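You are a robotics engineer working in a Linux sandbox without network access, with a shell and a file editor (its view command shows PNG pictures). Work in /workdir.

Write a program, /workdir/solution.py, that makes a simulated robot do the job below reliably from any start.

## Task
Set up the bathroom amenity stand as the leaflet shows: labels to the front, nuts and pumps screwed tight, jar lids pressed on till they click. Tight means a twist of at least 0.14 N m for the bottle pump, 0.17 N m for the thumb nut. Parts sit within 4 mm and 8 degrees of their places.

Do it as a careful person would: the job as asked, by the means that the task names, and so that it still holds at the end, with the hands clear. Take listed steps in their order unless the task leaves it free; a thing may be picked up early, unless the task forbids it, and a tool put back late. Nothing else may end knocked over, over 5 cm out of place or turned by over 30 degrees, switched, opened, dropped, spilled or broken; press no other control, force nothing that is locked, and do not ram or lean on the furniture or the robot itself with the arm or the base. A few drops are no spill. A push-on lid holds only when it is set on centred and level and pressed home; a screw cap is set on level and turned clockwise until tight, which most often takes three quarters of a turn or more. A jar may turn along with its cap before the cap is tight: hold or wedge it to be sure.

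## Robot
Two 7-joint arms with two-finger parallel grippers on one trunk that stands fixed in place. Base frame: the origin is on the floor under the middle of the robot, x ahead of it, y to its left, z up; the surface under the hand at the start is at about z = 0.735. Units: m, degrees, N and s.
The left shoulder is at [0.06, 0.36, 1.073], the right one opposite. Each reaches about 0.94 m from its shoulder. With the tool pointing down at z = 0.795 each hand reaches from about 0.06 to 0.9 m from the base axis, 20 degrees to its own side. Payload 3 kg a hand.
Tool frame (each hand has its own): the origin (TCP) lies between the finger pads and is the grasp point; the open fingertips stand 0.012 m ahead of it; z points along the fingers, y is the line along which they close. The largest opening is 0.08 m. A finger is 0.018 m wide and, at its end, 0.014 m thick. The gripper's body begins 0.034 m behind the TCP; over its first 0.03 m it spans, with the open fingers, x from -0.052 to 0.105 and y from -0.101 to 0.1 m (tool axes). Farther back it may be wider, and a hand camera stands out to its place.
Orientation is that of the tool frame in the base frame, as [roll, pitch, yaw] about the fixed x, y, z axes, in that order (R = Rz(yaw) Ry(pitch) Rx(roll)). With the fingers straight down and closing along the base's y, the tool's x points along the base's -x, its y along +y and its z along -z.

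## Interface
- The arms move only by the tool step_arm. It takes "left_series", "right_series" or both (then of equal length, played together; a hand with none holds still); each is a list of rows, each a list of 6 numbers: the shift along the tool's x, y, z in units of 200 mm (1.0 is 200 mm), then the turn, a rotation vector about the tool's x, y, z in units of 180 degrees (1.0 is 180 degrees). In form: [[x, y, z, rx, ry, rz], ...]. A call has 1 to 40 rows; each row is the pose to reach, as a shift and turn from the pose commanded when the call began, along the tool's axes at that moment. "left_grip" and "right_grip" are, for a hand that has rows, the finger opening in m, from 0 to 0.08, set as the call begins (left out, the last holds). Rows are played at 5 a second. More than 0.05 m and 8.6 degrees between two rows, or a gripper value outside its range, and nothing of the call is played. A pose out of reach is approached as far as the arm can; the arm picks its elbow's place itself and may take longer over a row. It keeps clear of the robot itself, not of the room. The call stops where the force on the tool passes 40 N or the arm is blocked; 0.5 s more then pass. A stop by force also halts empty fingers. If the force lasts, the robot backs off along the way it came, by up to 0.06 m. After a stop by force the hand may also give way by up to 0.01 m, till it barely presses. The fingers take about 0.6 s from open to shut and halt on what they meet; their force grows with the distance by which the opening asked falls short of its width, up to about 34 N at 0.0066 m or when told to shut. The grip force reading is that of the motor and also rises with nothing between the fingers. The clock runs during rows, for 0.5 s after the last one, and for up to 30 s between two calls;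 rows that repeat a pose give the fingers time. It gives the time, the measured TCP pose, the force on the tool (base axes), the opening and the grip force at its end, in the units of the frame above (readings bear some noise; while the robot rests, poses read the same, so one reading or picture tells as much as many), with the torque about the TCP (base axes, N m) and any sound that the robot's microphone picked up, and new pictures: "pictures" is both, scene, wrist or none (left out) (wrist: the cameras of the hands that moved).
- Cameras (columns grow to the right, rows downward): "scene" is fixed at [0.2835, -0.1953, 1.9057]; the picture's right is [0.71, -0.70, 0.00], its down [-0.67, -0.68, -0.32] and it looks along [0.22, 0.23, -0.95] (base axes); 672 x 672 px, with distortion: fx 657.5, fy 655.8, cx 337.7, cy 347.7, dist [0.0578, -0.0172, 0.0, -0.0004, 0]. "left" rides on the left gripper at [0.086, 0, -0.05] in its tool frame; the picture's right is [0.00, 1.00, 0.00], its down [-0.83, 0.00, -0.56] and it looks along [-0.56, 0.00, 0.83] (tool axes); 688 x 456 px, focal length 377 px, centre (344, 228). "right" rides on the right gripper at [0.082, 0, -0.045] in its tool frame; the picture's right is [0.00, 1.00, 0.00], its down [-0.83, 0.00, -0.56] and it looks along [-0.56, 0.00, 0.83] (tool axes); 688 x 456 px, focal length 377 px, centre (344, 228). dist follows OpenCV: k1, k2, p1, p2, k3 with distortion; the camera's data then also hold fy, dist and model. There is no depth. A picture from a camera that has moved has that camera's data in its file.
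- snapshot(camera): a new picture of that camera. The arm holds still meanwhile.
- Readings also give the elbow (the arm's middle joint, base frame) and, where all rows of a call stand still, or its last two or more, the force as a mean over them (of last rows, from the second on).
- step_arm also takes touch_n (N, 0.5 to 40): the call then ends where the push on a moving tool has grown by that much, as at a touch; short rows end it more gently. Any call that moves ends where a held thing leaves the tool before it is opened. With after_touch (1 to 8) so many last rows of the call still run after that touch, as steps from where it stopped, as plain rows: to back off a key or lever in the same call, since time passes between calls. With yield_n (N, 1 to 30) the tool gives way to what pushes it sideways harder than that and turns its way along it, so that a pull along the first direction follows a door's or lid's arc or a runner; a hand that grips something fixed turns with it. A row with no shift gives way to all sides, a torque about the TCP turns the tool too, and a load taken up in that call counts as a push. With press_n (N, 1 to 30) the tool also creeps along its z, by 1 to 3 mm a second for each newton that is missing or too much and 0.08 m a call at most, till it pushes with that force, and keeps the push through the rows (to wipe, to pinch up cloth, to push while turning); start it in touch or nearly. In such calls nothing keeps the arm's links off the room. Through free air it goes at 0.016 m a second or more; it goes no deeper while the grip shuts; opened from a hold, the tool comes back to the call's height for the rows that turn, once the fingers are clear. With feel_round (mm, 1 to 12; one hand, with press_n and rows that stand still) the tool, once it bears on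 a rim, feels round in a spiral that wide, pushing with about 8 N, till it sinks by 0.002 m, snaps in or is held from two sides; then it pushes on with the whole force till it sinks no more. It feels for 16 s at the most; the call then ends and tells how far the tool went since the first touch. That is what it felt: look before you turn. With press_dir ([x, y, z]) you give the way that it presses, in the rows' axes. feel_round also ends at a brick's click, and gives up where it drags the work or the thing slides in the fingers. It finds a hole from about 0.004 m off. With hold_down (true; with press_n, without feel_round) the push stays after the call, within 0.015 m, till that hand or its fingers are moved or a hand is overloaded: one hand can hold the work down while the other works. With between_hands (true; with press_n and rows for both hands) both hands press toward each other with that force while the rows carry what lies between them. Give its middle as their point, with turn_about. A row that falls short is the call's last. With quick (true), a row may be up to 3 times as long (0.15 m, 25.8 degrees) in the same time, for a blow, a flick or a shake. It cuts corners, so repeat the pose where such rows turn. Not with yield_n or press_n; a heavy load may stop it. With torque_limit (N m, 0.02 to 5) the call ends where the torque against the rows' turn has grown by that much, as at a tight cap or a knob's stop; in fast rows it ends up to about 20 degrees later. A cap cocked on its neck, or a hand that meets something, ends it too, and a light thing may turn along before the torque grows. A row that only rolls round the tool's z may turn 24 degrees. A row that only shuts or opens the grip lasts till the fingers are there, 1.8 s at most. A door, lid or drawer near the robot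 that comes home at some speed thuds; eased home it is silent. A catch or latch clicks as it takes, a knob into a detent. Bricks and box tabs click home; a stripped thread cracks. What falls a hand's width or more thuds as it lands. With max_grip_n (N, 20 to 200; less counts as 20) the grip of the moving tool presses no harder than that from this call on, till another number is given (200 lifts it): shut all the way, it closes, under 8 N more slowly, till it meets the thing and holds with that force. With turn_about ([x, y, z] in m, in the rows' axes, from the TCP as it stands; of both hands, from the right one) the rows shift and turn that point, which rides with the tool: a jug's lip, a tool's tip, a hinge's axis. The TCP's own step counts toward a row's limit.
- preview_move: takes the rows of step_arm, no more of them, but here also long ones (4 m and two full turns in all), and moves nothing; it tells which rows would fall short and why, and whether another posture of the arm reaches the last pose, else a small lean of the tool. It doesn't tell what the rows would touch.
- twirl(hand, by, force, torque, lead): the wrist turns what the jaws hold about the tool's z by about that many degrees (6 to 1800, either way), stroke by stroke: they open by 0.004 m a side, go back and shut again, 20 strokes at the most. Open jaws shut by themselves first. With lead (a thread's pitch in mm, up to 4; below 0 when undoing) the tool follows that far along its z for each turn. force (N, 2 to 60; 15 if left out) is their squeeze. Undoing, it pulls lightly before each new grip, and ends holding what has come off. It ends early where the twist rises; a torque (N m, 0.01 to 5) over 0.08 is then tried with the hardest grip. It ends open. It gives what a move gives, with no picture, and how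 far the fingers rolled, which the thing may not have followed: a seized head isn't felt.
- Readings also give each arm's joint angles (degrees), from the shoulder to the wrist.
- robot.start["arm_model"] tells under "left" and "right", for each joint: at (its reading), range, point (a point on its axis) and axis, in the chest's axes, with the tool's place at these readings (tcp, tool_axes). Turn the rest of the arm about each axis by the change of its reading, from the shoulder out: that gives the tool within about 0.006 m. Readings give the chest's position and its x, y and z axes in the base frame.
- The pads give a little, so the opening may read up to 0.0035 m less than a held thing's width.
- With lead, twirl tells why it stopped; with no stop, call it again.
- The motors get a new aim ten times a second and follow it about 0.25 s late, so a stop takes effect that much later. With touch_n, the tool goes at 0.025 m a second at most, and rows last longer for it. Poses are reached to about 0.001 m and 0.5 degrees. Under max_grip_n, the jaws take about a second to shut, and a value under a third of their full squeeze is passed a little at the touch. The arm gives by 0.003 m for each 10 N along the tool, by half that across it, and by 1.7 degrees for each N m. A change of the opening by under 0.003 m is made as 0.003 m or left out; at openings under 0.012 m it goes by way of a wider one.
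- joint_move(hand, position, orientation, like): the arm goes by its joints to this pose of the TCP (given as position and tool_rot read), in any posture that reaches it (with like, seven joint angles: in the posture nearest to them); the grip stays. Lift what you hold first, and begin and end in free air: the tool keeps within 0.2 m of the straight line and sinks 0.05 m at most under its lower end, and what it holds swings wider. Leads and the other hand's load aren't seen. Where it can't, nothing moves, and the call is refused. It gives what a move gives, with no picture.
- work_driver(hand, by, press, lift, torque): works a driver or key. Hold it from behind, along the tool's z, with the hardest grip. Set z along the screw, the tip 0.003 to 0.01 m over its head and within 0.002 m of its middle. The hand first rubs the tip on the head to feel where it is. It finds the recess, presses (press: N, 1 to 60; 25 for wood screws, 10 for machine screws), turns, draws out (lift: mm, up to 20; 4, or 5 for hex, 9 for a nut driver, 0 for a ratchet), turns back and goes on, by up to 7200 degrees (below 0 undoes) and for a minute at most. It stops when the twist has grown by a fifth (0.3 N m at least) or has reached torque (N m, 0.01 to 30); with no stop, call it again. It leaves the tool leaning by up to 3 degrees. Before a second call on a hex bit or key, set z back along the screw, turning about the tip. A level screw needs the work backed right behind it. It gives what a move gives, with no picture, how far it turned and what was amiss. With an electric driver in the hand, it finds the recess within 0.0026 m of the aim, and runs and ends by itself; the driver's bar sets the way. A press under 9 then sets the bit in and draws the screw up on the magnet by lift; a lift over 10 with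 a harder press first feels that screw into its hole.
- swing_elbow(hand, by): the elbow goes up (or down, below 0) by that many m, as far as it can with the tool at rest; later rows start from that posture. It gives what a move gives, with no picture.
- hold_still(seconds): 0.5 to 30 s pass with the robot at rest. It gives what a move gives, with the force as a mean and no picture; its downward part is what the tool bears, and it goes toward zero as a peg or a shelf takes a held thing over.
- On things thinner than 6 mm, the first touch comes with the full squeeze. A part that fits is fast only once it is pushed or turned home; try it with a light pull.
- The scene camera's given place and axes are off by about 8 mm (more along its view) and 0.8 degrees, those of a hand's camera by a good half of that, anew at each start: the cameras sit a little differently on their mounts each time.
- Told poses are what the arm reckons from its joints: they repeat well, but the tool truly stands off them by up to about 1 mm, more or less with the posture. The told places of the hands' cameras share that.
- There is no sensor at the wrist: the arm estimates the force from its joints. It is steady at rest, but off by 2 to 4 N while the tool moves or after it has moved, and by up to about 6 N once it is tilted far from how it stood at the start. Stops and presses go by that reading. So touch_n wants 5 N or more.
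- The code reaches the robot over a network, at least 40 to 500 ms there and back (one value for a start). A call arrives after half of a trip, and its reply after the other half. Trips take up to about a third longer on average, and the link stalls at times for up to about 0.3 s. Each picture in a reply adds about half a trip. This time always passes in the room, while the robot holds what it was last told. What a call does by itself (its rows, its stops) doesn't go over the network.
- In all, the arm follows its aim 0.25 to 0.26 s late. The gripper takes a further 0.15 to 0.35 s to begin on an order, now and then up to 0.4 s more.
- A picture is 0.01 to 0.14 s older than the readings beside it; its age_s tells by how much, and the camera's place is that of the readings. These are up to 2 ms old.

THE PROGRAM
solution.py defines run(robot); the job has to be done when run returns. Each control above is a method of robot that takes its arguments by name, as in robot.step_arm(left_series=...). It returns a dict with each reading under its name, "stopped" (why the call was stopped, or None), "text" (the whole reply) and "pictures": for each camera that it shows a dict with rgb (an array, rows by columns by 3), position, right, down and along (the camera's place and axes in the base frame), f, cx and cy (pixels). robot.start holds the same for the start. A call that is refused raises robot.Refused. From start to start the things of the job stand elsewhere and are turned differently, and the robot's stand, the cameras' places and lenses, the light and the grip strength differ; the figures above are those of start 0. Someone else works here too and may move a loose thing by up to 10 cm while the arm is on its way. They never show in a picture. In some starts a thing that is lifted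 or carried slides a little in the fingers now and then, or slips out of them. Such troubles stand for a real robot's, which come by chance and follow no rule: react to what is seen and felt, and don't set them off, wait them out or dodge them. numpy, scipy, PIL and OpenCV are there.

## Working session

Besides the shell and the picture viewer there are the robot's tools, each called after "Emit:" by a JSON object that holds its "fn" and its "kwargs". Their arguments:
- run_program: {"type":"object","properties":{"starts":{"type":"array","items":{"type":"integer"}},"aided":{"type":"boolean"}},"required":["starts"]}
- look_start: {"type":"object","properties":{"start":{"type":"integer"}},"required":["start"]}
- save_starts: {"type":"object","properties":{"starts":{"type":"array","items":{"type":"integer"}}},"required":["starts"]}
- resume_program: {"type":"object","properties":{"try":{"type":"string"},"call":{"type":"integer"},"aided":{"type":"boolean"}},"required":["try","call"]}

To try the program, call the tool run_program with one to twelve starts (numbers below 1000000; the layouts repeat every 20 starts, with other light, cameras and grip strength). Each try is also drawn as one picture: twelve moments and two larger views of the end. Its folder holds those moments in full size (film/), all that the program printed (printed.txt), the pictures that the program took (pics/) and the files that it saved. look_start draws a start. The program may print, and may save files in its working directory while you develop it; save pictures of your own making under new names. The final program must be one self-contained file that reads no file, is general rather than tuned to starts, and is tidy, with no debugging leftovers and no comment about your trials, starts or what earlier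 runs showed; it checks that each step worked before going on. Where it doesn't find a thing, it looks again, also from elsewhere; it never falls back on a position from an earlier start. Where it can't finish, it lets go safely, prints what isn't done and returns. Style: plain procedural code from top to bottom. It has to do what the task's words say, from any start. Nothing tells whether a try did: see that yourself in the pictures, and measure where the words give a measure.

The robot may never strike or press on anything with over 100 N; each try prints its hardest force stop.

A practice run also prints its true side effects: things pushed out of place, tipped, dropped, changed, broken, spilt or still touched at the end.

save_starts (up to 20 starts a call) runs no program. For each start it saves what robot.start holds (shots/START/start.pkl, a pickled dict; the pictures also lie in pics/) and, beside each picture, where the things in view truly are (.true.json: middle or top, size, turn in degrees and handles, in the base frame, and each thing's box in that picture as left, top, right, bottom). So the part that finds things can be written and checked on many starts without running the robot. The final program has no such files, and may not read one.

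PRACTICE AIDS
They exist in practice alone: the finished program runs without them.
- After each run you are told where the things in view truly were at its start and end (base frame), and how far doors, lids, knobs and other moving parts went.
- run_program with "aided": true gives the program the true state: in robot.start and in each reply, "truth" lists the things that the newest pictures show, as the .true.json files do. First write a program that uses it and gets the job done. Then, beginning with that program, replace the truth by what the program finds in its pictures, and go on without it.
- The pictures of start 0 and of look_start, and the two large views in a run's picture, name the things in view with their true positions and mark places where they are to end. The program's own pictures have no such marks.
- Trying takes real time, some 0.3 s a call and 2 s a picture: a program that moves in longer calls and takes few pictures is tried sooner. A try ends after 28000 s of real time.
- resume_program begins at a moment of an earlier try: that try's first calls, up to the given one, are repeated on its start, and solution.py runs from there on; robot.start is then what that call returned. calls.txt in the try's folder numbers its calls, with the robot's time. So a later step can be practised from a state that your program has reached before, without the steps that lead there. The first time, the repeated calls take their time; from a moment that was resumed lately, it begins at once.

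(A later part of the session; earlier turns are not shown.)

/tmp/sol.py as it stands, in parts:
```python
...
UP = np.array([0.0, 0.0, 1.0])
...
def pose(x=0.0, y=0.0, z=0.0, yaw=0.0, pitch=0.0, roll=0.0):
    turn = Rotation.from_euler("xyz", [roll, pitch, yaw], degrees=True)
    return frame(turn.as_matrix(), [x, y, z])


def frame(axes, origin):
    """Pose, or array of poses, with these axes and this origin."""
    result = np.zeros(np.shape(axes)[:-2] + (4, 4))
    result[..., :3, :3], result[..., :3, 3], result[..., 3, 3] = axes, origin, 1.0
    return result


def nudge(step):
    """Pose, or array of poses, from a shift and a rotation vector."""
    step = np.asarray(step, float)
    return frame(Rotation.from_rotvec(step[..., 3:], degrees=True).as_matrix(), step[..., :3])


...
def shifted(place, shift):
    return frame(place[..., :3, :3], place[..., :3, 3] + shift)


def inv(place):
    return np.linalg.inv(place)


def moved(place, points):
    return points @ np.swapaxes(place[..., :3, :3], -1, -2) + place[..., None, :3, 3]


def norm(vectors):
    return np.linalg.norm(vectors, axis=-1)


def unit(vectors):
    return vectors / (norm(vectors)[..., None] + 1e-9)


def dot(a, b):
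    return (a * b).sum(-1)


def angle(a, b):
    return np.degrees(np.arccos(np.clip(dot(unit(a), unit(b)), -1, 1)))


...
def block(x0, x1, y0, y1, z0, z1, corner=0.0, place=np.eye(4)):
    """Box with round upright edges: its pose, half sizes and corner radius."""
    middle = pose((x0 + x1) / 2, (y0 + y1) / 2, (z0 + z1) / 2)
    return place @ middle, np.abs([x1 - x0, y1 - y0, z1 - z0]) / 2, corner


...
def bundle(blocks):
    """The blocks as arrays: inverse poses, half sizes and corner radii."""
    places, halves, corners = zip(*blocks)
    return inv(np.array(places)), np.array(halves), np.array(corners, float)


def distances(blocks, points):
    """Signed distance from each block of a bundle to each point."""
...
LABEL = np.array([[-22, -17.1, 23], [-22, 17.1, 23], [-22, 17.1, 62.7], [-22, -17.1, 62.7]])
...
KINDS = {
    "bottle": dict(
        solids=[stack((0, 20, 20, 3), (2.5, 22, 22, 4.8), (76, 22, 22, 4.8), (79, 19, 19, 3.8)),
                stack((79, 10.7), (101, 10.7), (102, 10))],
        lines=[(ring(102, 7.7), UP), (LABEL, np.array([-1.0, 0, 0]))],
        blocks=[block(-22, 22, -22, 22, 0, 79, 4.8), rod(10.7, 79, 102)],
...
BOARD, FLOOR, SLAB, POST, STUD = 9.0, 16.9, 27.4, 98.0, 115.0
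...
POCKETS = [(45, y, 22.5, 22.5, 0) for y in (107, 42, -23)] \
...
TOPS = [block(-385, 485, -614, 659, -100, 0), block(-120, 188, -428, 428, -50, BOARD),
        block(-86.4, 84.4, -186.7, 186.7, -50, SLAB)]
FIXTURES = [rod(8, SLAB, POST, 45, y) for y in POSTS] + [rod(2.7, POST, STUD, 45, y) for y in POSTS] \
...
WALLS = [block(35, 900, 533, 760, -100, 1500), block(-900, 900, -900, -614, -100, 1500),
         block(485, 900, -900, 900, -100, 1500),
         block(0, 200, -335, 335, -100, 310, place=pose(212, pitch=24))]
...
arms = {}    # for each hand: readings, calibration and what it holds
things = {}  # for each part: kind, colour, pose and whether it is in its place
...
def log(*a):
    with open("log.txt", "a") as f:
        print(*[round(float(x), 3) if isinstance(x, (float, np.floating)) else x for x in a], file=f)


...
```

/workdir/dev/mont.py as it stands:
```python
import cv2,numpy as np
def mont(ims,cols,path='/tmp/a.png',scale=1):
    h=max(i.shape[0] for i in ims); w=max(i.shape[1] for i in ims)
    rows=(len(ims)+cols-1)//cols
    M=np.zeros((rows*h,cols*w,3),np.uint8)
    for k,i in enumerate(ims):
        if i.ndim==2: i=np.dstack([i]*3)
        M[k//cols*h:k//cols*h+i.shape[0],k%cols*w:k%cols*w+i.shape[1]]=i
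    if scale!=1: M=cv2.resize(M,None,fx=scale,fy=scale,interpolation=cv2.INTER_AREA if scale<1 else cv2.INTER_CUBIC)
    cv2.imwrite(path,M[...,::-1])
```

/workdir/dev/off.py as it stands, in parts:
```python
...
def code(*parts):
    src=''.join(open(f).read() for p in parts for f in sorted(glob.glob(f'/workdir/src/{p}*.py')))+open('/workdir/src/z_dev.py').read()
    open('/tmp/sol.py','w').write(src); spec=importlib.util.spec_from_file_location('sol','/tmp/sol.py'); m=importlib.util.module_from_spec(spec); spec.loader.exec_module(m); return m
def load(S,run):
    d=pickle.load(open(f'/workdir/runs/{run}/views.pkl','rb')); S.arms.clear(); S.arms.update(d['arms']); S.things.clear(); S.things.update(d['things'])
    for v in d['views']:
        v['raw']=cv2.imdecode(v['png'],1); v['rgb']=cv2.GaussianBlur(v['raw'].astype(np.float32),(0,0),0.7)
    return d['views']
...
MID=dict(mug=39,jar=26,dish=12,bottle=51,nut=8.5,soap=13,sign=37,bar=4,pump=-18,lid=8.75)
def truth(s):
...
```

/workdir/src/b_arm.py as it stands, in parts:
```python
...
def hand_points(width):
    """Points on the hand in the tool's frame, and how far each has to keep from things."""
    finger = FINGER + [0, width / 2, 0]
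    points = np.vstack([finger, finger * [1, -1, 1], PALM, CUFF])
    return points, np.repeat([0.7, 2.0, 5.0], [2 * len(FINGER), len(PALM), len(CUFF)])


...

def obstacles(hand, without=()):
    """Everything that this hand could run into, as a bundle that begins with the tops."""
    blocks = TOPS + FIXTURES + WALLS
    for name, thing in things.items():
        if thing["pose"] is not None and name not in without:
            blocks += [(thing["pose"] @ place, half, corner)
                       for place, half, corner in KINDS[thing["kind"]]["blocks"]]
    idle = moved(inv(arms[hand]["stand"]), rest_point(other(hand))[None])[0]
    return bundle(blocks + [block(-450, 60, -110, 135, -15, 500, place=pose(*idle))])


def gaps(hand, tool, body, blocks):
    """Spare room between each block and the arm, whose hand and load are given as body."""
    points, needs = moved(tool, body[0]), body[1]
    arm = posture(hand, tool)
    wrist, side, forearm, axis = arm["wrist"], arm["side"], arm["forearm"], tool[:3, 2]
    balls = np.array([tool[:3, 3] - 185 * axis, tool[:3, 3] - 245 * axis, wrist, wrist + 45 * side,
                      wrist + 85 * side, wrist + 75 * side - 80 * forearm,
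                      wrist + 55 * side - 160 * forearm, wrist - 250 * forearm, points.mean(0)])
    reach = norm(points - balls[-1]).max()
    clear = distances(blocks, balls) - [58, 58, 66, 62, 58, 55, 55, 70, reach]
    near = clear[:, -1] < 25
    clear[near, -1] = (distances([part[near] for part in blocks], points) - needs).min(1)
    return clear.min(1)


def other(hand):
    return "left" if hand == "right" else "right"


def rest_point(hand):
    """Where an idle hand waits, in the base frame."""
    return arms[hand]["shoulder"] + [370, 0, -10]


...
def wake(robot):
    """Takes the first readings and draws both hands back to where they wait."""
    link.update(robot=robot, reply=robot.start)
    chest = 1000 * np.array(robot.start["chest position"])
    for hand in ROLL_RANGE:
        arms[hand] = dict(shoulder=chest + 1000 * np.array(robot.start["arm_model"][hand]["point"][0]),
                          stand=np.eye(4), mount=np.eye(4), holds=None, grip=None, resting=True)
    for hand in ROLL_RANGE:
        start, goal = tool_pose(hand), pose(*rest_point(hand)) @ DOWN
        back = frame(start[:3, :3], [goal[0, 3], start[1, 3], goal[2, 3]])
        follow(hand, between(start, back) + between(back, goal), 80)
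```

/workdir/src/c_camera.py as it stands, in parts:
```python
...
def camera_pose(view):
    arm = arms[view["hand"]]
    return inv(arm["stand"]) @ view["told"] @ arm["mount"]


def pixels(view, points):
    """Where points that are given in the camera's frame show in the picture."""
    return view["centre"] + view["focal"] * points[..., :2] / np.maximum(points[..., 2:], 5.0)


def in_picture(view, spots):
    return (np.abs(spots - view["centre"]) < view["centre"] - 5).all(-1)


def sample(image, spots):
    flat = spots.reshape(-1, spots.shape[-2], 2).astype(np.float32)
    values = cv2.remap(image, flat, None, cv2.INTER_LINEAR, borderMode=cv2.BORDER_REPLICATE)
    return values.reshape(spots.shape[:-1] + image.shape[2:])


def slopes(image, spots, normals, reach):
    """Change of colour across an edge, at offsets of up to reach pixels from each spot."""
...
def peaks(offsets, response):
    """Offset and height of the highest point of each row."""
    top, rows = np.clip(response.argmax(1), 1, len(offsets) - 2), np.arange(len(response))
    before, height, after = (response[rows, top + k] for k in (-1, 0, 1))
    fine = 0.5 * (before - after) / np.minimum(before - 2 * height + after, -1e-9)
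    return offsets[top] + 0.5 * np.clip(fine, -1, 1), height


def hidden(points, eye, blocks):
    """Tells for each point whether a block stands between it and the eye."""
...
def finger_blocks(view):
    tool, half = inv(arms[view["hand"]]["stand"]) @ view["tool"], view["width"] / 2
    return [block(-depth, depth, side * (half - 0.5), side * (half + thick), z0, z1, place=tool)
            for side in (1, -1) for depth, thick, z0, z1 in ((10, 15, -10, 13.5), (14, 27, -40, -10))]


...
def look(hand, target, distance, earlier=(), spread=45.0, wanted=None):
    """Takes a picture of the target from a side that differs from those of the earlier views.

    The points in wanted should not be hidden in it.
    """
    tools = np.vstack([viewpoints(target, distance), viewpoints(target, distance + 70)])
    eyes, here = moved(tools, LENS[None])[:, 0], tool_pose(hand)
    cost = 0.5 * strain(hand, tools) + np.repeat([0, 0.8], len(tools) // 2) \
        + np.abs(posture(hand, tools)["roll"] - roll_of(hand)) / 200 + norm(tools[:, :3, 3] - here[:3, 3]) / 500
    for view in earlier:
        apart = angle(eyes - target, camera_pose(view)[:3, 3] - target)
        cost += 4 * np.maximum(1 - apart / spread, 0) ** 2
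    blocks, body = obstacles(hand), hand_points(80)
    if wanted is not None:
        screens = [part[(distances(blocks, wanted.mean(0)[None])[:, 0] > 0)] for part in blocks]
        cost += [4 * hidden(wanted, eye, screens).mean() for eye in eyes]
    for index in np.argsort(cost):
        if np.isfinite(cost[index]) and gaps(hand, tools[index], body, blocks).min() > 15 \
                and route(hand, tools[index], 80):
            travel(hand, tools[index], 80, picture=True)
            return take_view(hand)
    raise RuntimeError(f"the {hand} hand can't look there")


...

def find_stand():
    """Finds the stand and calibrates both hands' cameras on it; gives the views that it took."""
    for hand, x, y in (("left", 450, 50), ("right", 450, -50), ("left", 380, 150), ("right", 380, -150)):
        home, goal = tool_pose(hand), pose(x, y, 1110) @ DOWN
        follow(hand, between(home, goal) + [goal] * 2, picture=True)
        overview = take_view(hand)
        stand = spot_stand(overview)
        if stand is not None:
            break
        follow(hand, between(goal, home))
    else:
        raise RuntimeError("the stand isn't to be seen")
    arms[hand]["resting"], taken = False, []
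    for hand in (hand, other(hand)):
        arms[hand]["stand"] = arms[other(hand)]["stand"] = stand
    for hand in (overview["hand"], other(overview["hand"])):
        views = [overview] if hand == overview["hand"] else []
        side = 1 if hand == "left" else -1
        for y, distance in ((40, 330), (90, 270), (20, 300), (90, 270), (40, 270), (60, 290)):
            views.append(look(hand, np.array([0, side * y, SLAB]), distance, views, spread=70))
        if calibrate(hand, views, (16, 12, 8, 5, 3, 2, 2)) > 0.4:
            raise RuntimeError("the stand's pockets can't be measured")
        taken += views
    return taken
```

View /tmp/a.png

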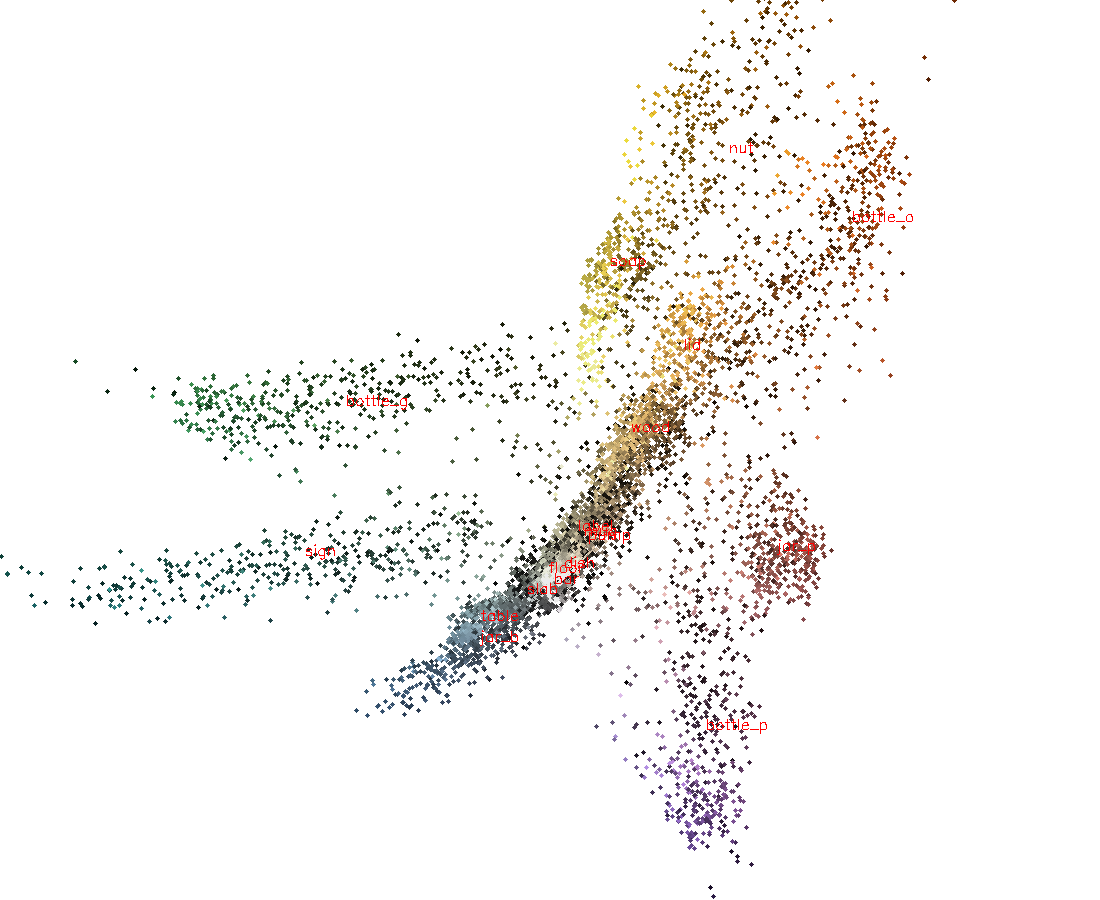

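```bash
cd /workdir/src && cat > d_vision.py <<'E'
# ---------------------------------------------------------------- finding the parts

# Each colour is a stroke in the plane of log(red / green) and log(green / blue): its two ends and
# its width, then the mean and spread of the log of its brightness.
COLOURS = {
    "white": ((0.0, 0.07), (0.08, 0.19), 0.04, 4.85, 0.35),
    "black": ((-0.02, 0.0), (0.12, 0.25), 0.07, 3.05, 0.35),
    "orange": ((0.56, 0.75), (0.72, 1.25), 0.08, 3.9, 0.5),
    "green": ((-0.2, 0.55), (-0.8, 0.48), 0.09, 3.8, 0.5),
    "purple": ((0.33, -0.15), (0.34, -0.6), 0.08, 4.0, 0.5),
    "blue": ((-0.15, -0.16), (-0.36, -0.28), 0.06, 4.2, 0.4),
    "pink": ((0.47, 0.03), (0.53, 0.22), 0.07, 4.3, 0.4),
    "teal": ((-0.3, 0.13), (-1.05, 0.02), 0.08, 3.8, 0.45),
    "brass": ((0.25, 1.1), (0.45, 1.6), 0.12, 4.0, 0.55),
    "tan": ((0.3, 0.66), (0.45, 0.8), 0.06, 4.5, 0.45),
    "yellow": ((0.09, 0.65), (0.18, 0.97), 0.05, 4.55, 0.45),
    "wood": ((0.13, 0.33), (0.26, 0.52), 0.04, 4.6, 0.5),
    "table": ((-0.1, -0.01), (-0.19, -0.08), 0.035, 4.6, 0.45),
    "slate": ((-0.07, 0.0), (-0.01, 0.05), 0.035, 4.2, 0.45),
}
SHAPE_DATA = {}


def shape_data(kind):
    """Points on a kind's skin with their normals, areas and paint, and its middle and size."""
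    if kind not in SHAPE_DATA:
        solids, random = KINDS[kind]["solids"], np.random.default_rng(0)
        hulls = [ConvexHull(solid) for solid in solids]
        faces = np.vstack([solid[hull.simplices] for solid, hull in zip(solids, hulls)])
        normals = np.vstack([hull.equations[:, :3] for hull in hulls])
        areas = np.cumsum(norm(np.cross(faces[:, 1] - faces[:, 0], faces[:, 2] - faces[:, 0])))
        chosen = np.searchsorted(areas, (np.arange(220) + 0.5) / 220 * areas[-1])
        points = (random.dirichlet([1, 1, 1], 220)[..., None] * faces[chosen]).sum(1)
        normals = normals[chosen]
        label = (points >= LABEL[0] - 0.1).all(1) & (points <= LABEL[2] + 0.1).all(1) & (kind == "bottle")
        white = label | (points[:, 2] < -0.5) | ((normals[:, 2] > 0.9) & (kind == "jar")
                                                 & (norm(points[:, :2]) < 18.5))
        middle = points[points[:, 2] > -0.5].mean(0) * UP
        SHAPE_DATA[kind] = dict(points=points, normals=normals, white=white, middle=middle,
                                size=norm(points[points[:, 2] > -0.5] - middle).max())
    return SHAPE_DATA[kind]


def middle_of(kind, place):
    return moved(place, shape_data(kind)["middle"][None])[..., 0, :]


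def colour_map(view, colour):
    """How likely each point of the half-size picture is to have this colour."""
    if "colours" not in view:
        small = cv2.resize(view["rgb"], None, fx=0.5, fy=0.5, interpolation=cv2.INTER_AREA)
        level = np.log(small * arms[view["hand"]]["gain"] + 6)
        tint, light, odds = level[..., :2] - level[..., 1:], level.mean(2), {}
        for name, (one, two, width, mean, spread) in COLOURS.items():
            way = np.subtract(two, one)
            off = tint - one - np.clip((tint - one) @ way / (way @ way), 0, 1)[..., None] * way
            square = dot(off, off) / width ** 2 + ((light - mean) / spread) ** 2
            odds[name] = (1 + square / 6) ** -4.5 / (width * (norm(way) + 2.5 * width) * spread)
        total = sum(odds.values()) + 0.05
        view["colours"] = {name: (odd / total).astype(np.float32) for name, odd in odds.items()}
    return view["colours"][colour]


def screens(view, name):
    """What can hide this thing in the view."""
    blocks = TOPS + FIXTURES + WALLS[:1] + finger_blocks(view)
    return bundle(blocks + part_blocks([name, arms[view["hand"]]["holds"]]))


def outline(view, kind, place, screen):
    """Points of the thing that should lie on edges in the view, with the edges' normals there."""
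    camera = camera_pose(view)
    seen_from, eye = inv(camera) @ place, camera[:3, 3]
    if middle_of(kind, seen_from)[2] < 30:
        return np.zeros((0, 3)), np.zeros((0, 2)), 1
    loops = []
    for solid in KINDS[kind]["solids"]:
        spots = pixels(view, moved(seen_from, solid)).astype(np.float32)
        loops.append(solid[cv2.convexHull(spots, returnPoints=False)[:, 0]])
    covers = [pixels(view, moved(seen_from, loop)) for loop in loops]
    loops += [line for line, facing in KINDS[kind]["lines"]
              if unit(inv(seen_from)[:3, 3] - line.mean(0)) @ facing > 0.25]
    points, normals = [], []
    for index, loop in enumerate(loops):
        loop = np.vstack([loop, loop[:1]])
        spots = pixels(view, moved(seen_from, loop))
        run = np.r_[0, np.cumsum(norm(np.diff(spots, axis=0)) + 1e-6)]
        marks = np.arange(0.5, run[-1], max(3, run[-1] / 150))
        side = np.searchsorted(run, marks) - 1
        part = ((marks - run[side]) / np.diff(run)[side])[:, None]
        found = loop[side] + part * (loop[side + 1] - loop[side])
        bare = np.ones(len(found), bool)
        for number, cover in enumerate(covers):
            if number != index and (index < len(covers) or number > 0):
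                inward = unit(np.roll(cover, -1, 0) - cover)[:, ::-1] * [-1, 1]
                bare &= dot(pixels(view, moved(seen_from, found))[:, None] - cover, inward).min(1) < -1
        points.append(found[bare])
        normals.append((unit(spots[side + 1] - spots[side])[:, ::-1] * [1, -1])[bare])
    points, normals = np.vstack(points), np.vstack(normals)
    shown = in_picture(view, pixels(view, moved(seen_from, points)))
    shown &= ~hidden(moved(place, points), eye, screen)
    return points[shown], normals[shown], max(len(points), 1)


def edge_matches(view, kind, place, screen, reach):
    """For each point of the outline: how far the picture's nearest edge lies off, and how strong it is."""
    points, normals, count = outline(view, kind, place, screen)
    if len(points) < 8:
        return None
    if "root" not in view:
        view["root"] = 12 * np.sqrt(view["rgb"] * arms[view["hand"]]["gain"] + 2)
    local = moved(inv(camera_pose(view)) @ place, points)
    offsets, change = slopes(view["root"], pixels(view, local), normals, reach)
    offset, height = peaks(offsets, norm(change) * np.exp(-0.5 * (offsets / (1.2 * reach)) ** 2))
    return dict(points=points, local=local, normals=normals, offset=offset, height=height,
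                share=len(points) / count)


def fit_pose(name, place, views, reaches, sigma=(20, 20, 20, 20, 20, 20), anchor=None):
    """Moves the thing's outline on to the edges in the views.

    sigma tells how far it is likely to move along and about the axes of anchor.
    """
    kind, change = things[name]["kind"], np.zeros(6)
    anchor = pose(*middle_of(kind, place)) if anchor is None else anchor
    offset, stiffness = inv(anchor) @ place, 1 / np.square(sigma, dtype=float)
    blocks = [screens(view, name) for view in views]
    for reach in reaches:
        rows, gaps_px, weights = [], [], []
        for view, screen in zip(views, blocks):
            match = edge_matches(view, kind, place, screen, reach)
            if match is None:
                continue
            local, normals = match["local"], match["normals"]
            pull = view["focal"] / local[:, 2:] * np.c_[normals, -dot(normals, local[:, :2]) / local[:, 2]]
            pull = pull @ (inv(anchor) @ camera_pose(view))[:3, :3].T
            arm = moved(inv(anchor) @ place, match["points"]) - change[:3]
            rows.append(np.c_[pull, np.radians(np.cross(arm, pull))])
            gaps_px.append(match["offset"])
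            weights.append(np.clip(match["height"] / 4 - 0.5, 0, 1) * min(1, 60 / len(local)))
        if not rows:
            break
        rows, gaps_px, weights, step = np.vstack(rows), np.hstack(gaps_px), np.hstack(weights), np.zeros(6)
        for scale in (reach, reach / 2, reach / 3, reach / 4):
            weight = weights / (1 + ((gaps_px - rows @ step) / scale) ** 2) / (0.5 + 0.25 * reach) ** 2
            step = np.linalg.solve(rows.T * weight @ rows + np.diag(stiffness),
                                   rows.T @ (weight * gaps_px) - stiffness * change)
        change = change + step
        place = anchor @ nudge(change) @ offset
    return place


def agreement(name, place, view):
    """How well the view bears out this pose, from 0 to 1, and what share of the thing it shows."""
    kind, screen = things[name]["kind"], screens(view, name)
    match = edge_matches(view, kind, place, screen, 3)
    if match is None:
        return 0.0, 0.0
    edges = np.mean(np.clip(match["height"] / 3 - 0.6, 0, 1) * (np.abs(match["offset"]) < 1.3))
    data, camera = shape_data(kind), camera_pose(view)
    skin = moved(place, data["points"])
    spots = pixels(view, moved(inv(camera), skin))
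    weight = np.maximum(dot(data["normals"] @ place[:3, :3].T, unit(camera[:3, 3] - skin)), 0) ** 2
    weight *= in_picture(view, spots) & ~hidden(skin, camera[:3, 3], screen)
    own, white = (sample(colour_map(view, colour), spots / 2) for colour in (things[name]["colour"], "white"))
    paint = weight @ np.where(data["white"], 1 - own, own) / (weight.sum() + 1e-6)
    return edges * min(1.0, 0.25 + paint), match["share"]


def support(name, place, views):
    """The agreement of several views, each counted by the share of the thing that it shows."""
    marks = np.array([agreement(name, place, view) for view in views])
    return marks[:, 0] @ marks[:, 1] / max(marks[:, 1].sum(), 0.6)


def settle(name, place, views):
    """Where the thing seems to stand or lie flat, fits it again as doing so."""
    kind = things[name]["kind"]
    for rest in [np.eye(4)] + KINDS[kind]["rests"]:
        top = place[:3, :3] @ rest[2, :3]
        if angle(top, UP) < 4:
            middle = pose(*middle_of(kind, place))
            level = middle @ nudge(np.r_[0, 0, 0, np.degrees(np.cross(top, UP))]) @ inv(middle) @ place
            bottom = moved(level, np.vstack(KINDS[kind]["solids"][:2]))[:, 2].min()
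            height = min((0, BOARD, FLOOR), key=lambda z: abs(z - bottom))
            known = abs(height - bottom) < 2.5
            level = shifted(level, UP * (height - bottom) * known)
            return fit_pose(name, level, views, (2.5, 2), (5, 5, 0.1 if known else 5, 0.05, 0.05, 5))
    return place


def colour_seeds(name, views, near, count):
    """Points, as low and high corner give the region, at which the views show the thing's colour."""
    kind, (low, high) = things[name]["kind"], near
    size = min(shape_data(kind)["size"], 40)
    grid = np.mgrid[low[0]:high[0]:7.0, low[1]:high[1]:7.0, 8:120:10.0].reshape(3, -1).T
    grid = grid[(grid[:, 2] < 70) | (kind in ("pump", "bar", "nut"))]
    grid = grid[distances(bundle(WALLS), grid).min(0) > -15]
    votes, voters = np.zeros(len(grid)), np.zeros(len(grid))
    for view in views:
        local = moved(inv(camera_pose(view)), grid)
        spots, chart = pixels(view, local), colour_map(view, things[name]["colour"])
        shown = in_picture(view, spots) & (norm(local) < 560) & (local[:, 2] > 60)
        shown[shown] = ~hidden(grid[shown], camera_pose(view)[:3, 3], bundle(finger_blocks(view)))
        if not shown.any():
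            continue
        radius = 0.5 * size * view["focal"] / np.median(local[shown, 2])
        blob = cv2.GaussianBlur(chart, (0, 0), 0.45 * radius) - cv2.GaussianBlur(chart, (0, 0), 1.3 * radius)
        values = np.zeros(len(grid))
        for part in np.array_split(np.flatnonzero(shown), len(grid) // 30000 + 1):
            values[part] = sample(blob, spots[part] / 2) if len(part) else 0
        votes, voters = votes + values, voters + shown
    votes /= voters + 0.7
    others = part_blocks([name])
    seeds = []
    for index in np.argsort(-votes)[:3000]:
        if len(seeds) == count or votes[index] < 0.04:
            break
        if all(norm(grid[index] - seed) > 0.9 * size for seed in seeds) and \
                (not others or distances(bundle(others), grid[index][None]).min() > 0):
            seeds.append(grid[index])
    return seeds


def colour_poses(name, seed, views):
    """Poses round the seed in which the thing best covers its colour in the views, best first."""
    kind, random = things[name]["kind"], np.random.default_rng(1)
    data, patches = shape_data(kind), []
    for view in views:
        camera = camera_pose(view)
        local = moved(inv(camera), seed[None])[0]
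        half = (data["size"] + 25) * view["focal"] * norm(local) / local[2] ** 2
        corner, pitch = pixels(view, local) - half, half / 24
        spots = corner + pitch * np.mgrid[:49, :49][::-1].transpose(1, 2, 0).reshape(-1, 2)
        rays = unit(np.c_[(spots - view["centre"]) / view["focal"], np.ones(len(spots))])
        fronts = moved(camera, rays * (norm(local) - min(data["size"], 30)))
        screen = [part[len(TOPS):] for part in screens(view, name)]
        shown = in_picture(view, spots) & ~hidden(fronts, camera[:3, 3], screen)
        own, white = (sample(colour_map(view, colour), spots / 2) for colour in (things[name]["colour"], "white"))
        patch = np.c_[own - 0.3, 0.7 * white - 0.7 * own] * shown[:, None]
        patches.append((view, inv(camera), corner, pitch, patch.reshape(49, 49, 2).astype(np.float32)))

    def cover(places):
        total = np.zeros(len(places))
        for view, inverse, corner, pitch, patch in patches:
            seen_from = (inverse @ places).astype(np.float32)
            points = moved(seen_from, data["points"].astype(np.float32))
            facing = -dot(data["normals"].astype(np.float32) @ seen_from[:, :3, :3].transpose(0, 2, 1), unit(points))
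            values = sample(patch, (pixels(view, points) - corner) / pitch)
            total += dot(np.maximum(facing, 0), np.where(data["white"], values[..., 1], values[..., 0]))
        lowest = moved(places, data["points"])[..., 2].min(1)
        return total / len(patches) / 55 - np.maximum(-lowest - 1, 0) / 40

    centred = pose(*-data["middle"])
    round_thing = len(KINDS[kind]["yaws"]) > 2
    starts = [pose(*seed, yaw) @ rest @ centred
              for index, rest in enumerate([np.eye(4)] + KINDS[kind]["rests"])
              for yaw in range(0, 360 if kind in ("bottle", "pump") or index else 180, 30)[:2 if round_thing and not index else 12]]
    places = np.array(starts)
    for shift, yaw, tilt, keep in ((8, 10, 3, 24), (5, 9, 7, 12), (3, 6, 6, 8), (2, 4, 4, 6), (1.3, 3, 3, 6)):
        steps = random.normal(size=(len(places), 600 // len(places), 6)) * [shift, shift, shift, tilt, tilt, yaw]
        steps[:, 0] = 0
        middles = frame(np.tile(np.eye(3), (len(places), 1, 1)), middle_of(kind, places))[:, None]
        trials = middles @ nudge(steps.reshape(-1, 6)).reshape(*steps.shape[:2], 4, 4) @ inv(middles) @ places[:, None]
        marks = cover(trials.reshape(-1, 4, 4)).reshape(steps.shape[:2])
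        order = np.argsort(-marks.max(1))[:keep]
        places = trials[order, marks.argmax(1)[order]]
    return places


def best_views(views, point, name, count=4):
    """The views that show this point best."""
    def merit(view):
        camera = camera_pose(view)
        local = moved(inv(camera), point[None])
        around = point + np.mgrid[-1:2, -1:2, 0:2].reshape(3, -1).T * [18, 18, 12]
        shown = in_picture(view, pixels(view, moved(inv(camera), around)))
        return (shown & ~hidden(around, camera[:3, 3], screens(view, name))).mean() * 300 / (norm(local[0]) + 100)

    ranked = sorted(((merit(view), index) for index, view in enumerate(views)), reverse=True)
    return [views[index] for mark, index in ranked[:count] if mark > 0.2]


def search(name, views, near, count=5):
    """The pose in the region that the views bear out best, and how well they do."""
    best = (0.0, None)
    for seed in colour_seeds(name, views, near, count):
        chosen = best_views(views, seed, name)
        for place in colour_poses(name, seed, chosen) if chosen else []:
            place = fit_pose(name, place, chosen, (8, 6, 4, 3, 2))
            mark = support(name, place, chosen) - misfit(name, place)
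            if mark > best[0]:
                best = (mark, settle(name, place, chosen))
        if best[0] > 0.7:
            break
    return best


def misfit(name, place):
    """A deduction for a pose in which the thing floats or sits inside something else."""
    kind = things[name]["kind"]
    skin = moved(place, shape_data(kind)["points"])
    others = part_blocks([name])
    room = distances(bundle(TOPS[:2] + WALLS[:3] + others), skin).min()
    nearest = min(room, distances(bundle(TOPS + FIXTURES), skin).min())
    return np.clip((-room - 5) / 30, 0, 0.5) + np.clip((nearest - 5) / 30, 0, 0.5)


E
python3 - <<'E'
import re
p='/workdir/src/b_arm.py'; s=open(p).read()
old=s[s.index('def obstacles('):s.index('def gaps(')]
new='''def part_blocks(without=()):
    """The blocks of all parts whose places are known."""
    return [(thing["pose"] @ place, half, corner) for name, thing in things.items()
            if thing["pose"] is not None and name not in without
            for place, half, corner in KINDS[thing["kind"]]["blocks"]]


def obstacles(hand, without=(), ceiling=0):
    """Everything that this hand could run into, as a bundle that begins with the tops.

    With a ceiling, the whole table counts as full up to that height.
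    """
    idle = moved(inv(arms[hand]["stand"]), rest_point(other(hand))[None])[0]
    blocks = TOPS + FIXTURES + WALLS + part_blocks(without)
    blocks += [block(-450, 60, -110, 135, -15, 500, place=pose(*idle))]
    return bundle(blocks + [block(-400, 500, -700, 700, -100, ceiling)] * (ceiling > 0))


'''
s=s.replace(old,new).replace('grip=None, resting=True)','grip=None, resting=True,\n                          gain=np.ones(3, np.float32))')
open(p,'w').write(s)
p='/workdir/src/c_camera.py'; s=open(p).read()
s=s.replace('blocks, body = obstacles(hand), hand_points(80)','blocks, body = obstacles(hand, ceiling=115), hand_points(80)')
s=s.replace('''        screens = [part[(distances(blocks, wanted.mean(0)[None])[:, 0] > 0)] for part in blocks]
        cost += [4 * hidden(wanted, eye, screens).mean() for eye in eyes]''','''        screen = [part[distances(blocks, wanted.mean(0)[None])[:, 0] > 0] for part in blocks]
        cost += [4 * hidden(wanted, eye, screen).mean() for eye in eyes]''')
s=s.replace('''def find_stand():''','''def balance_white(hand, views):
    """Sets the gains under which the pockets' floors have their known shade."""
    floors, shades = np.array([(x, y, (FLOOR + SLAB) / 2) for x, y, *_ in POCKETS]), []
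    for view in views:
        camera = camera_pose(view)
        spots = pixels(view, moved(inv(camera), floors))
        shown = in_picture(view, spots) & ~hidden(floors, camera[:3, 3], bundle(finger_blocks(view)))
        shades.append(sample(view["rgb"], spots)[shown])
    shades = np.vstack(shades)
    lit = shades[shades.sum(1) > np.median(shades.sum(1))]
    arms[hand]["gain"] = (np.array([176, 175, 161]) / np.median(lit, 0)).astype(np.float32)
    log("gain", arms[hand]["gain"])  # DEV


def find_stand():''')
open(p,'w').write(s)
E
cd ../dev && cat > t_det.py <<'E'
from off import *
import time
S=code('a','b','c','d')
PARTS=[('bottle_o','orange'),('bottle_g','green'),('bottle_p','purple'),('jar_p','pink'),('jar_b','blue'),('soap','yellow'),('sign','teal'),('lid_1','tan'),('lid_2','tan'),('nut_1','brass'),('nut_2','brass'),('pump_1','black'),('pump_2','black'),('pump_3','black'),('bar','white'),('mug_1','white'),('mug_2','white'),('dish','white')]
def prep(run):
    V=load(S,run)
    for h in S.arms: S.balance_white(h,[v for v in V[:13] if v['hand']==h])
    return V
def draw(v,names=None):
    im=np.clip(v['raw']*1.2,0,255).astype(np.uint8)
    for n,t in S.things.items():
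        if t['pose'] is None or (names and n not in names): continue
        P,N,_=S.outline(v,t['kind'],t['pose'],S.screens(v,n))
        for u in S.pixels(v,S.moved(S.inv(S.camera_pose(v))@t['pose'],P)): cv2.circle(im,(int(round(u[0])),int(round(u[1]))),0,(255,0,0),1)
    return im
if __name__=='__main__':
  for s in map(int,sys.argv[1:]):
    V=prep(f'008_start{s}')[:23]; T=truth(s)
    for n,c in PARTS: S.things[n]=dict(kind=n.split('_')[0],colour=c,pose=None)
    o=[];t0=time.time()
    for n,c in PARTS:
        m,p=S.search(n,V,((-380,-610),(400,600)))
        if m>.3: S.things[n]['pose']=p
        k=n.split('_')[0]
        if p is None: o.append(f'{n} NONE'); continue
        ctr=S.moved(p,np.array([[0,0,MID[k]]]))[0]; d,q=min((np.linalg.norm(x[1]-ctr),i) for i,x in enumerate(T) if n.startswith(x[0])); q=T[q]
        tilt=S.angle(p[:3,2],S.UP); dy=(np.degrees(np.arctan2(p[1,0],p[0,0]))-q[2]+180)%360-180
        bad=d>4 or abs(tilt-q[3])>4 or (k=='bottle' and q[3]<30 and abs(dy)>5)
        o.append(f'{n} {m:.2f}'+(f' BAD(d{d:.0f} t{tilt:.0f}/{q[3]} y{dy:.0f} at {ctr.round()})' if bad else ''))
    print(s,round(time.time()-t0),'; '.join(o),flush=True)
E
export OMP_NUM_THREADS=1; (python3 t_det.py 100 102 105 > /tmp/o1 2>&1 & python3 t_det.py 106 107 110 > /tmp/o2 2>&1; wait); cat /tmp/o1 /tmp/o2
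```

```text
100 33 bottle_o 0.82; bottle_g 0.85; bottle_p 0.75 BAD(d0 t0/0 y90 at [ -7. 265.  60.]); jar_p 0.70; jar_b 0.67; soap 0.97; sign 0.91; lid_1 0.73 BAD(d5 t175/0 y-60 at [ -62. -245.   22.]); lid_2 0.70 BAD(d5 t173/0 y-85 at [ -62. -245.   23.]); nut_1 0.82; nut_2 0.83; pump_1 0.80; pump_2 0.69; pump_3 0.69; bar 0.14 BAD(d228 t32/0 y178 at [ -45. -109.   21.]); mug_1 0.84; mug_2 0.79; dish 0.76 BAD(d2 t174/6 y0 at [-157.  240.   18.])
102 37 bottle_o 0.85; bottle_g 0.81; bottle_p 0.90; jar_p 0.52 BAD(d5 t0/0 y42 at [  37. -333.   30.]); jar_b 0.59; soap 0.97; sign 0.74 BAD(d9 t0/0 y-0 at [  35. -405.   37.]); lid_1 0.65 BAD(d7 t155/0 y-95 at [ -60. -318.   25.]); lid_2 0.64 BAD(d7 t157/0 y-23 at [ -62. -320.   24.]); nut_1 0.89; nut_2 0.89; pump_1 0.67; pump_2 0.53 BAD(d642 t94/0 y-130 at [-300. -200.   33.]); pump_3 0.52 BAD(d611 t96/0 y99 at [-288. -169.   37.]); bar 0.18 BAD(d246 t8/0 y42 at [ -66. -108.   12.]); mug_1 0.76; mug_2 0.83; dish 0.79
105 39 bottle_o 0.70; bottle_g 0.78; bottle_p 0.74; jar_p 0.52 BAD(d5 t0/0 y29 at [  36. -333.   30.]); jar_b 0.64; soap 0.99; sign 0.70 BAD(d7 t0/0 y1 at [  34. -406.   40.]); lid_1 0.61 BAD(d5 t174/0 y71 at [ -61. -245.   23.]); lid_2 0.64 BAD(d5 t175/0 y-21 at [ -61. -245.   22.]); nut_1 0.83; nut_2 0.80; pump_1 0.75; pump_2 0.63 BAD(d6 t8/0 y14 at [149. 386.  68.]); pump_3 0.55 BAD(d12 t0/0 y13 at [140. 384.  62.]); bar 0.17 BAD(d360 t43/0 y54 at [ 238. -350.   31.]); mug_1 0.82; mug_2 0.85; dish 0.72 BAD(d1 t180/0 y180 at [-56. 265.  21.])
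106 35 bottle_o 0.75 BAD(d0 t0/0 y89 at [ 75. 355.  60.]); bottle_g 0.72; bottle_p 0.72; jar_p 0.52 BAD(d4 t0/0 y-7 at [  37. -333.   31.]); jar_b 0.60; soap 0.92; sign 0.78 BAD(d9 t0/0 y0 at [  34. -405.   37.]); lid_1 0.61 BAD(d7 t156/0 y-99 at [ -60. -318.   24.]); lid_2 0.60 BAD(d7 t156/0 y-18 at [ -60. -318.   24.]); nut_1 0.73; nut_2 0.73; pump_1 0.49 BAD(d648 t102/0 y-174 at [-385. -109.   22.]); pump_2 0.55 BAD(d670 t92/0 y-35 at [-399. -126.   16.]); pump_3 0.57 BAD(d677 t82/0 y-96 at [-406. -129.   12.]); bar 0.13 BAD(d290 t11/0 y6 at [-52. 202.  18.]); mug_1 0.75; mug_2 0.73; dish 0.79 BAD(d1 t180/0 y0 at [-56. 243.  21.])
107 40 bottle_o 0.94; bottle_g 0.76; bottle_p 0.76; jar_p 0.54 BAD(d5 t0/0 y18 at [  35. -334.   31.]); jar_b 0.69; soap 0.98; sign 0.86; lid_1 0.62 BAD(d4 t173/0 y-50 at [ -62. -245.   21.]); lid_2 0.63 BAD(d4 t173/0 y-14 at [ -62. -245.   21.]); nut_1 0.77; nut_2 0.77; pump_1 0.63; pump_2 0.40 BAD(d667 t88/0 y-72 at [-437.  -58.    3.]); pump_3 0.33 BAD(d639 t85/0 y-87 at [-429.  -13.    8.]); bar 0.12 BAD(d288 t5/0 y131 at [-122.   79.   19.]); mug_1 0.75; mug_2 0.67; dish 0.79 BAD(d2 t167/13 y0 at [-133.   68.   19.])
110 39 bottle_o 0.85; bottle_g 0.81; bottle_p 0.77; jar_p 0.67; jar_b 0.58; soap 0.92; sign 0.76 BAD(d6 t0/0 y1 at [  36. -406.   40.]); lid_1 0.71 BAD(d6 t158/0 y136 at [ -59. -323.   23.]); lid_2 0.70 BAD(d6 t158/0 y129 at [ -59. -323.   23.]); nut_1 0.88; nut_2 0.76 BAD(d2 t4/0 y24 at [-56. 401.  17.]); pump_1 0.49 BAD(d6 t9/0 y-16 at [149. 386.  68.]); pump_2 0.51; pump_3 0.44 BAD(d12 t9/0 y19 at [148. 319.  61.]); bar 0.16 BAD(d230 t19/0 y177 at [ -50. -105.   22.]); mug_1 0.78; mug_2 0.82; dish 0.83 BAD(d1 t180/0 y0 at [-56. 265.  21.])
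```

```bash
cd /workdir/dev && cat >> t_det.py <<'E'
def crop(v,n,size=230,zoom=None,show=True):
    t=S.things[n]; loc=S.moved(S.inv(S.camera_pose(v)),S.middle_of(t['kind'],t['pose'])[None])[0]; c=S.pixels(v,loc)
    sc=zoom or size/2/((S.shape_data(t['kind'])['size']+10)*v['focal']/loc[2])
    im=cv2.warpAffine(np.clip(v['raw']*S.arms[v['hand']]['gain']*1.2,0,255).astype(np.uint8),np.array([[-sc,0,size/2+sc*c[0]],[0,-sc,size/2+sc*c[1]]]),(size,size),flags=cv2.INTER_CUBIC)
    P,N,_=S.outline(v,t['kind'],t['pose'],S.screens(v,n))
    if show:
        for u in S.pixels(v,S.moved(S.inv(S.camera_pose(v))@t['pose'],P)): cv2.circle(im,tuple(np.round(size/2-(u-c)*sc).astype(int)),0,(0,255,255),2)
    cv2.putText(im,'%s %d %.2f %.2f'%(n,v['id'],*S.agreement(n,t['pose'],v)),(2,12),0,.42,(255,0,0),1)
    return im
def set_truth(s):
    cnt={}
    for n,c,y,t in truth(s):
        k=n.split('_')[0]
        if k in('lid','nut','pump','mug'): cnt[k]=cnt.get(k,0)+1; n=f'{k}_{cnt[k]}'
        S.things[n]=dict(kind=k,colour=dict(PARTS)[n],pose=None if t else S.pose(c[0],c[1],c[2]-MID[k],y))
E
python3 - <<'E'
from t_det import *
V=prep('008_start105')[:23]; set_truth(105); I=[]
for n in('lid_1','jar_p','sign','pump_1','bar','dish'):
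    t=S.things[n]; W=S.best_views(V,S.middle_of(t['kind'],t['pose']),n)
    I+=([crop(v,n,280) for v in W]*4)[:3]
mont(I,6)
E
```

```text
(no output)
```

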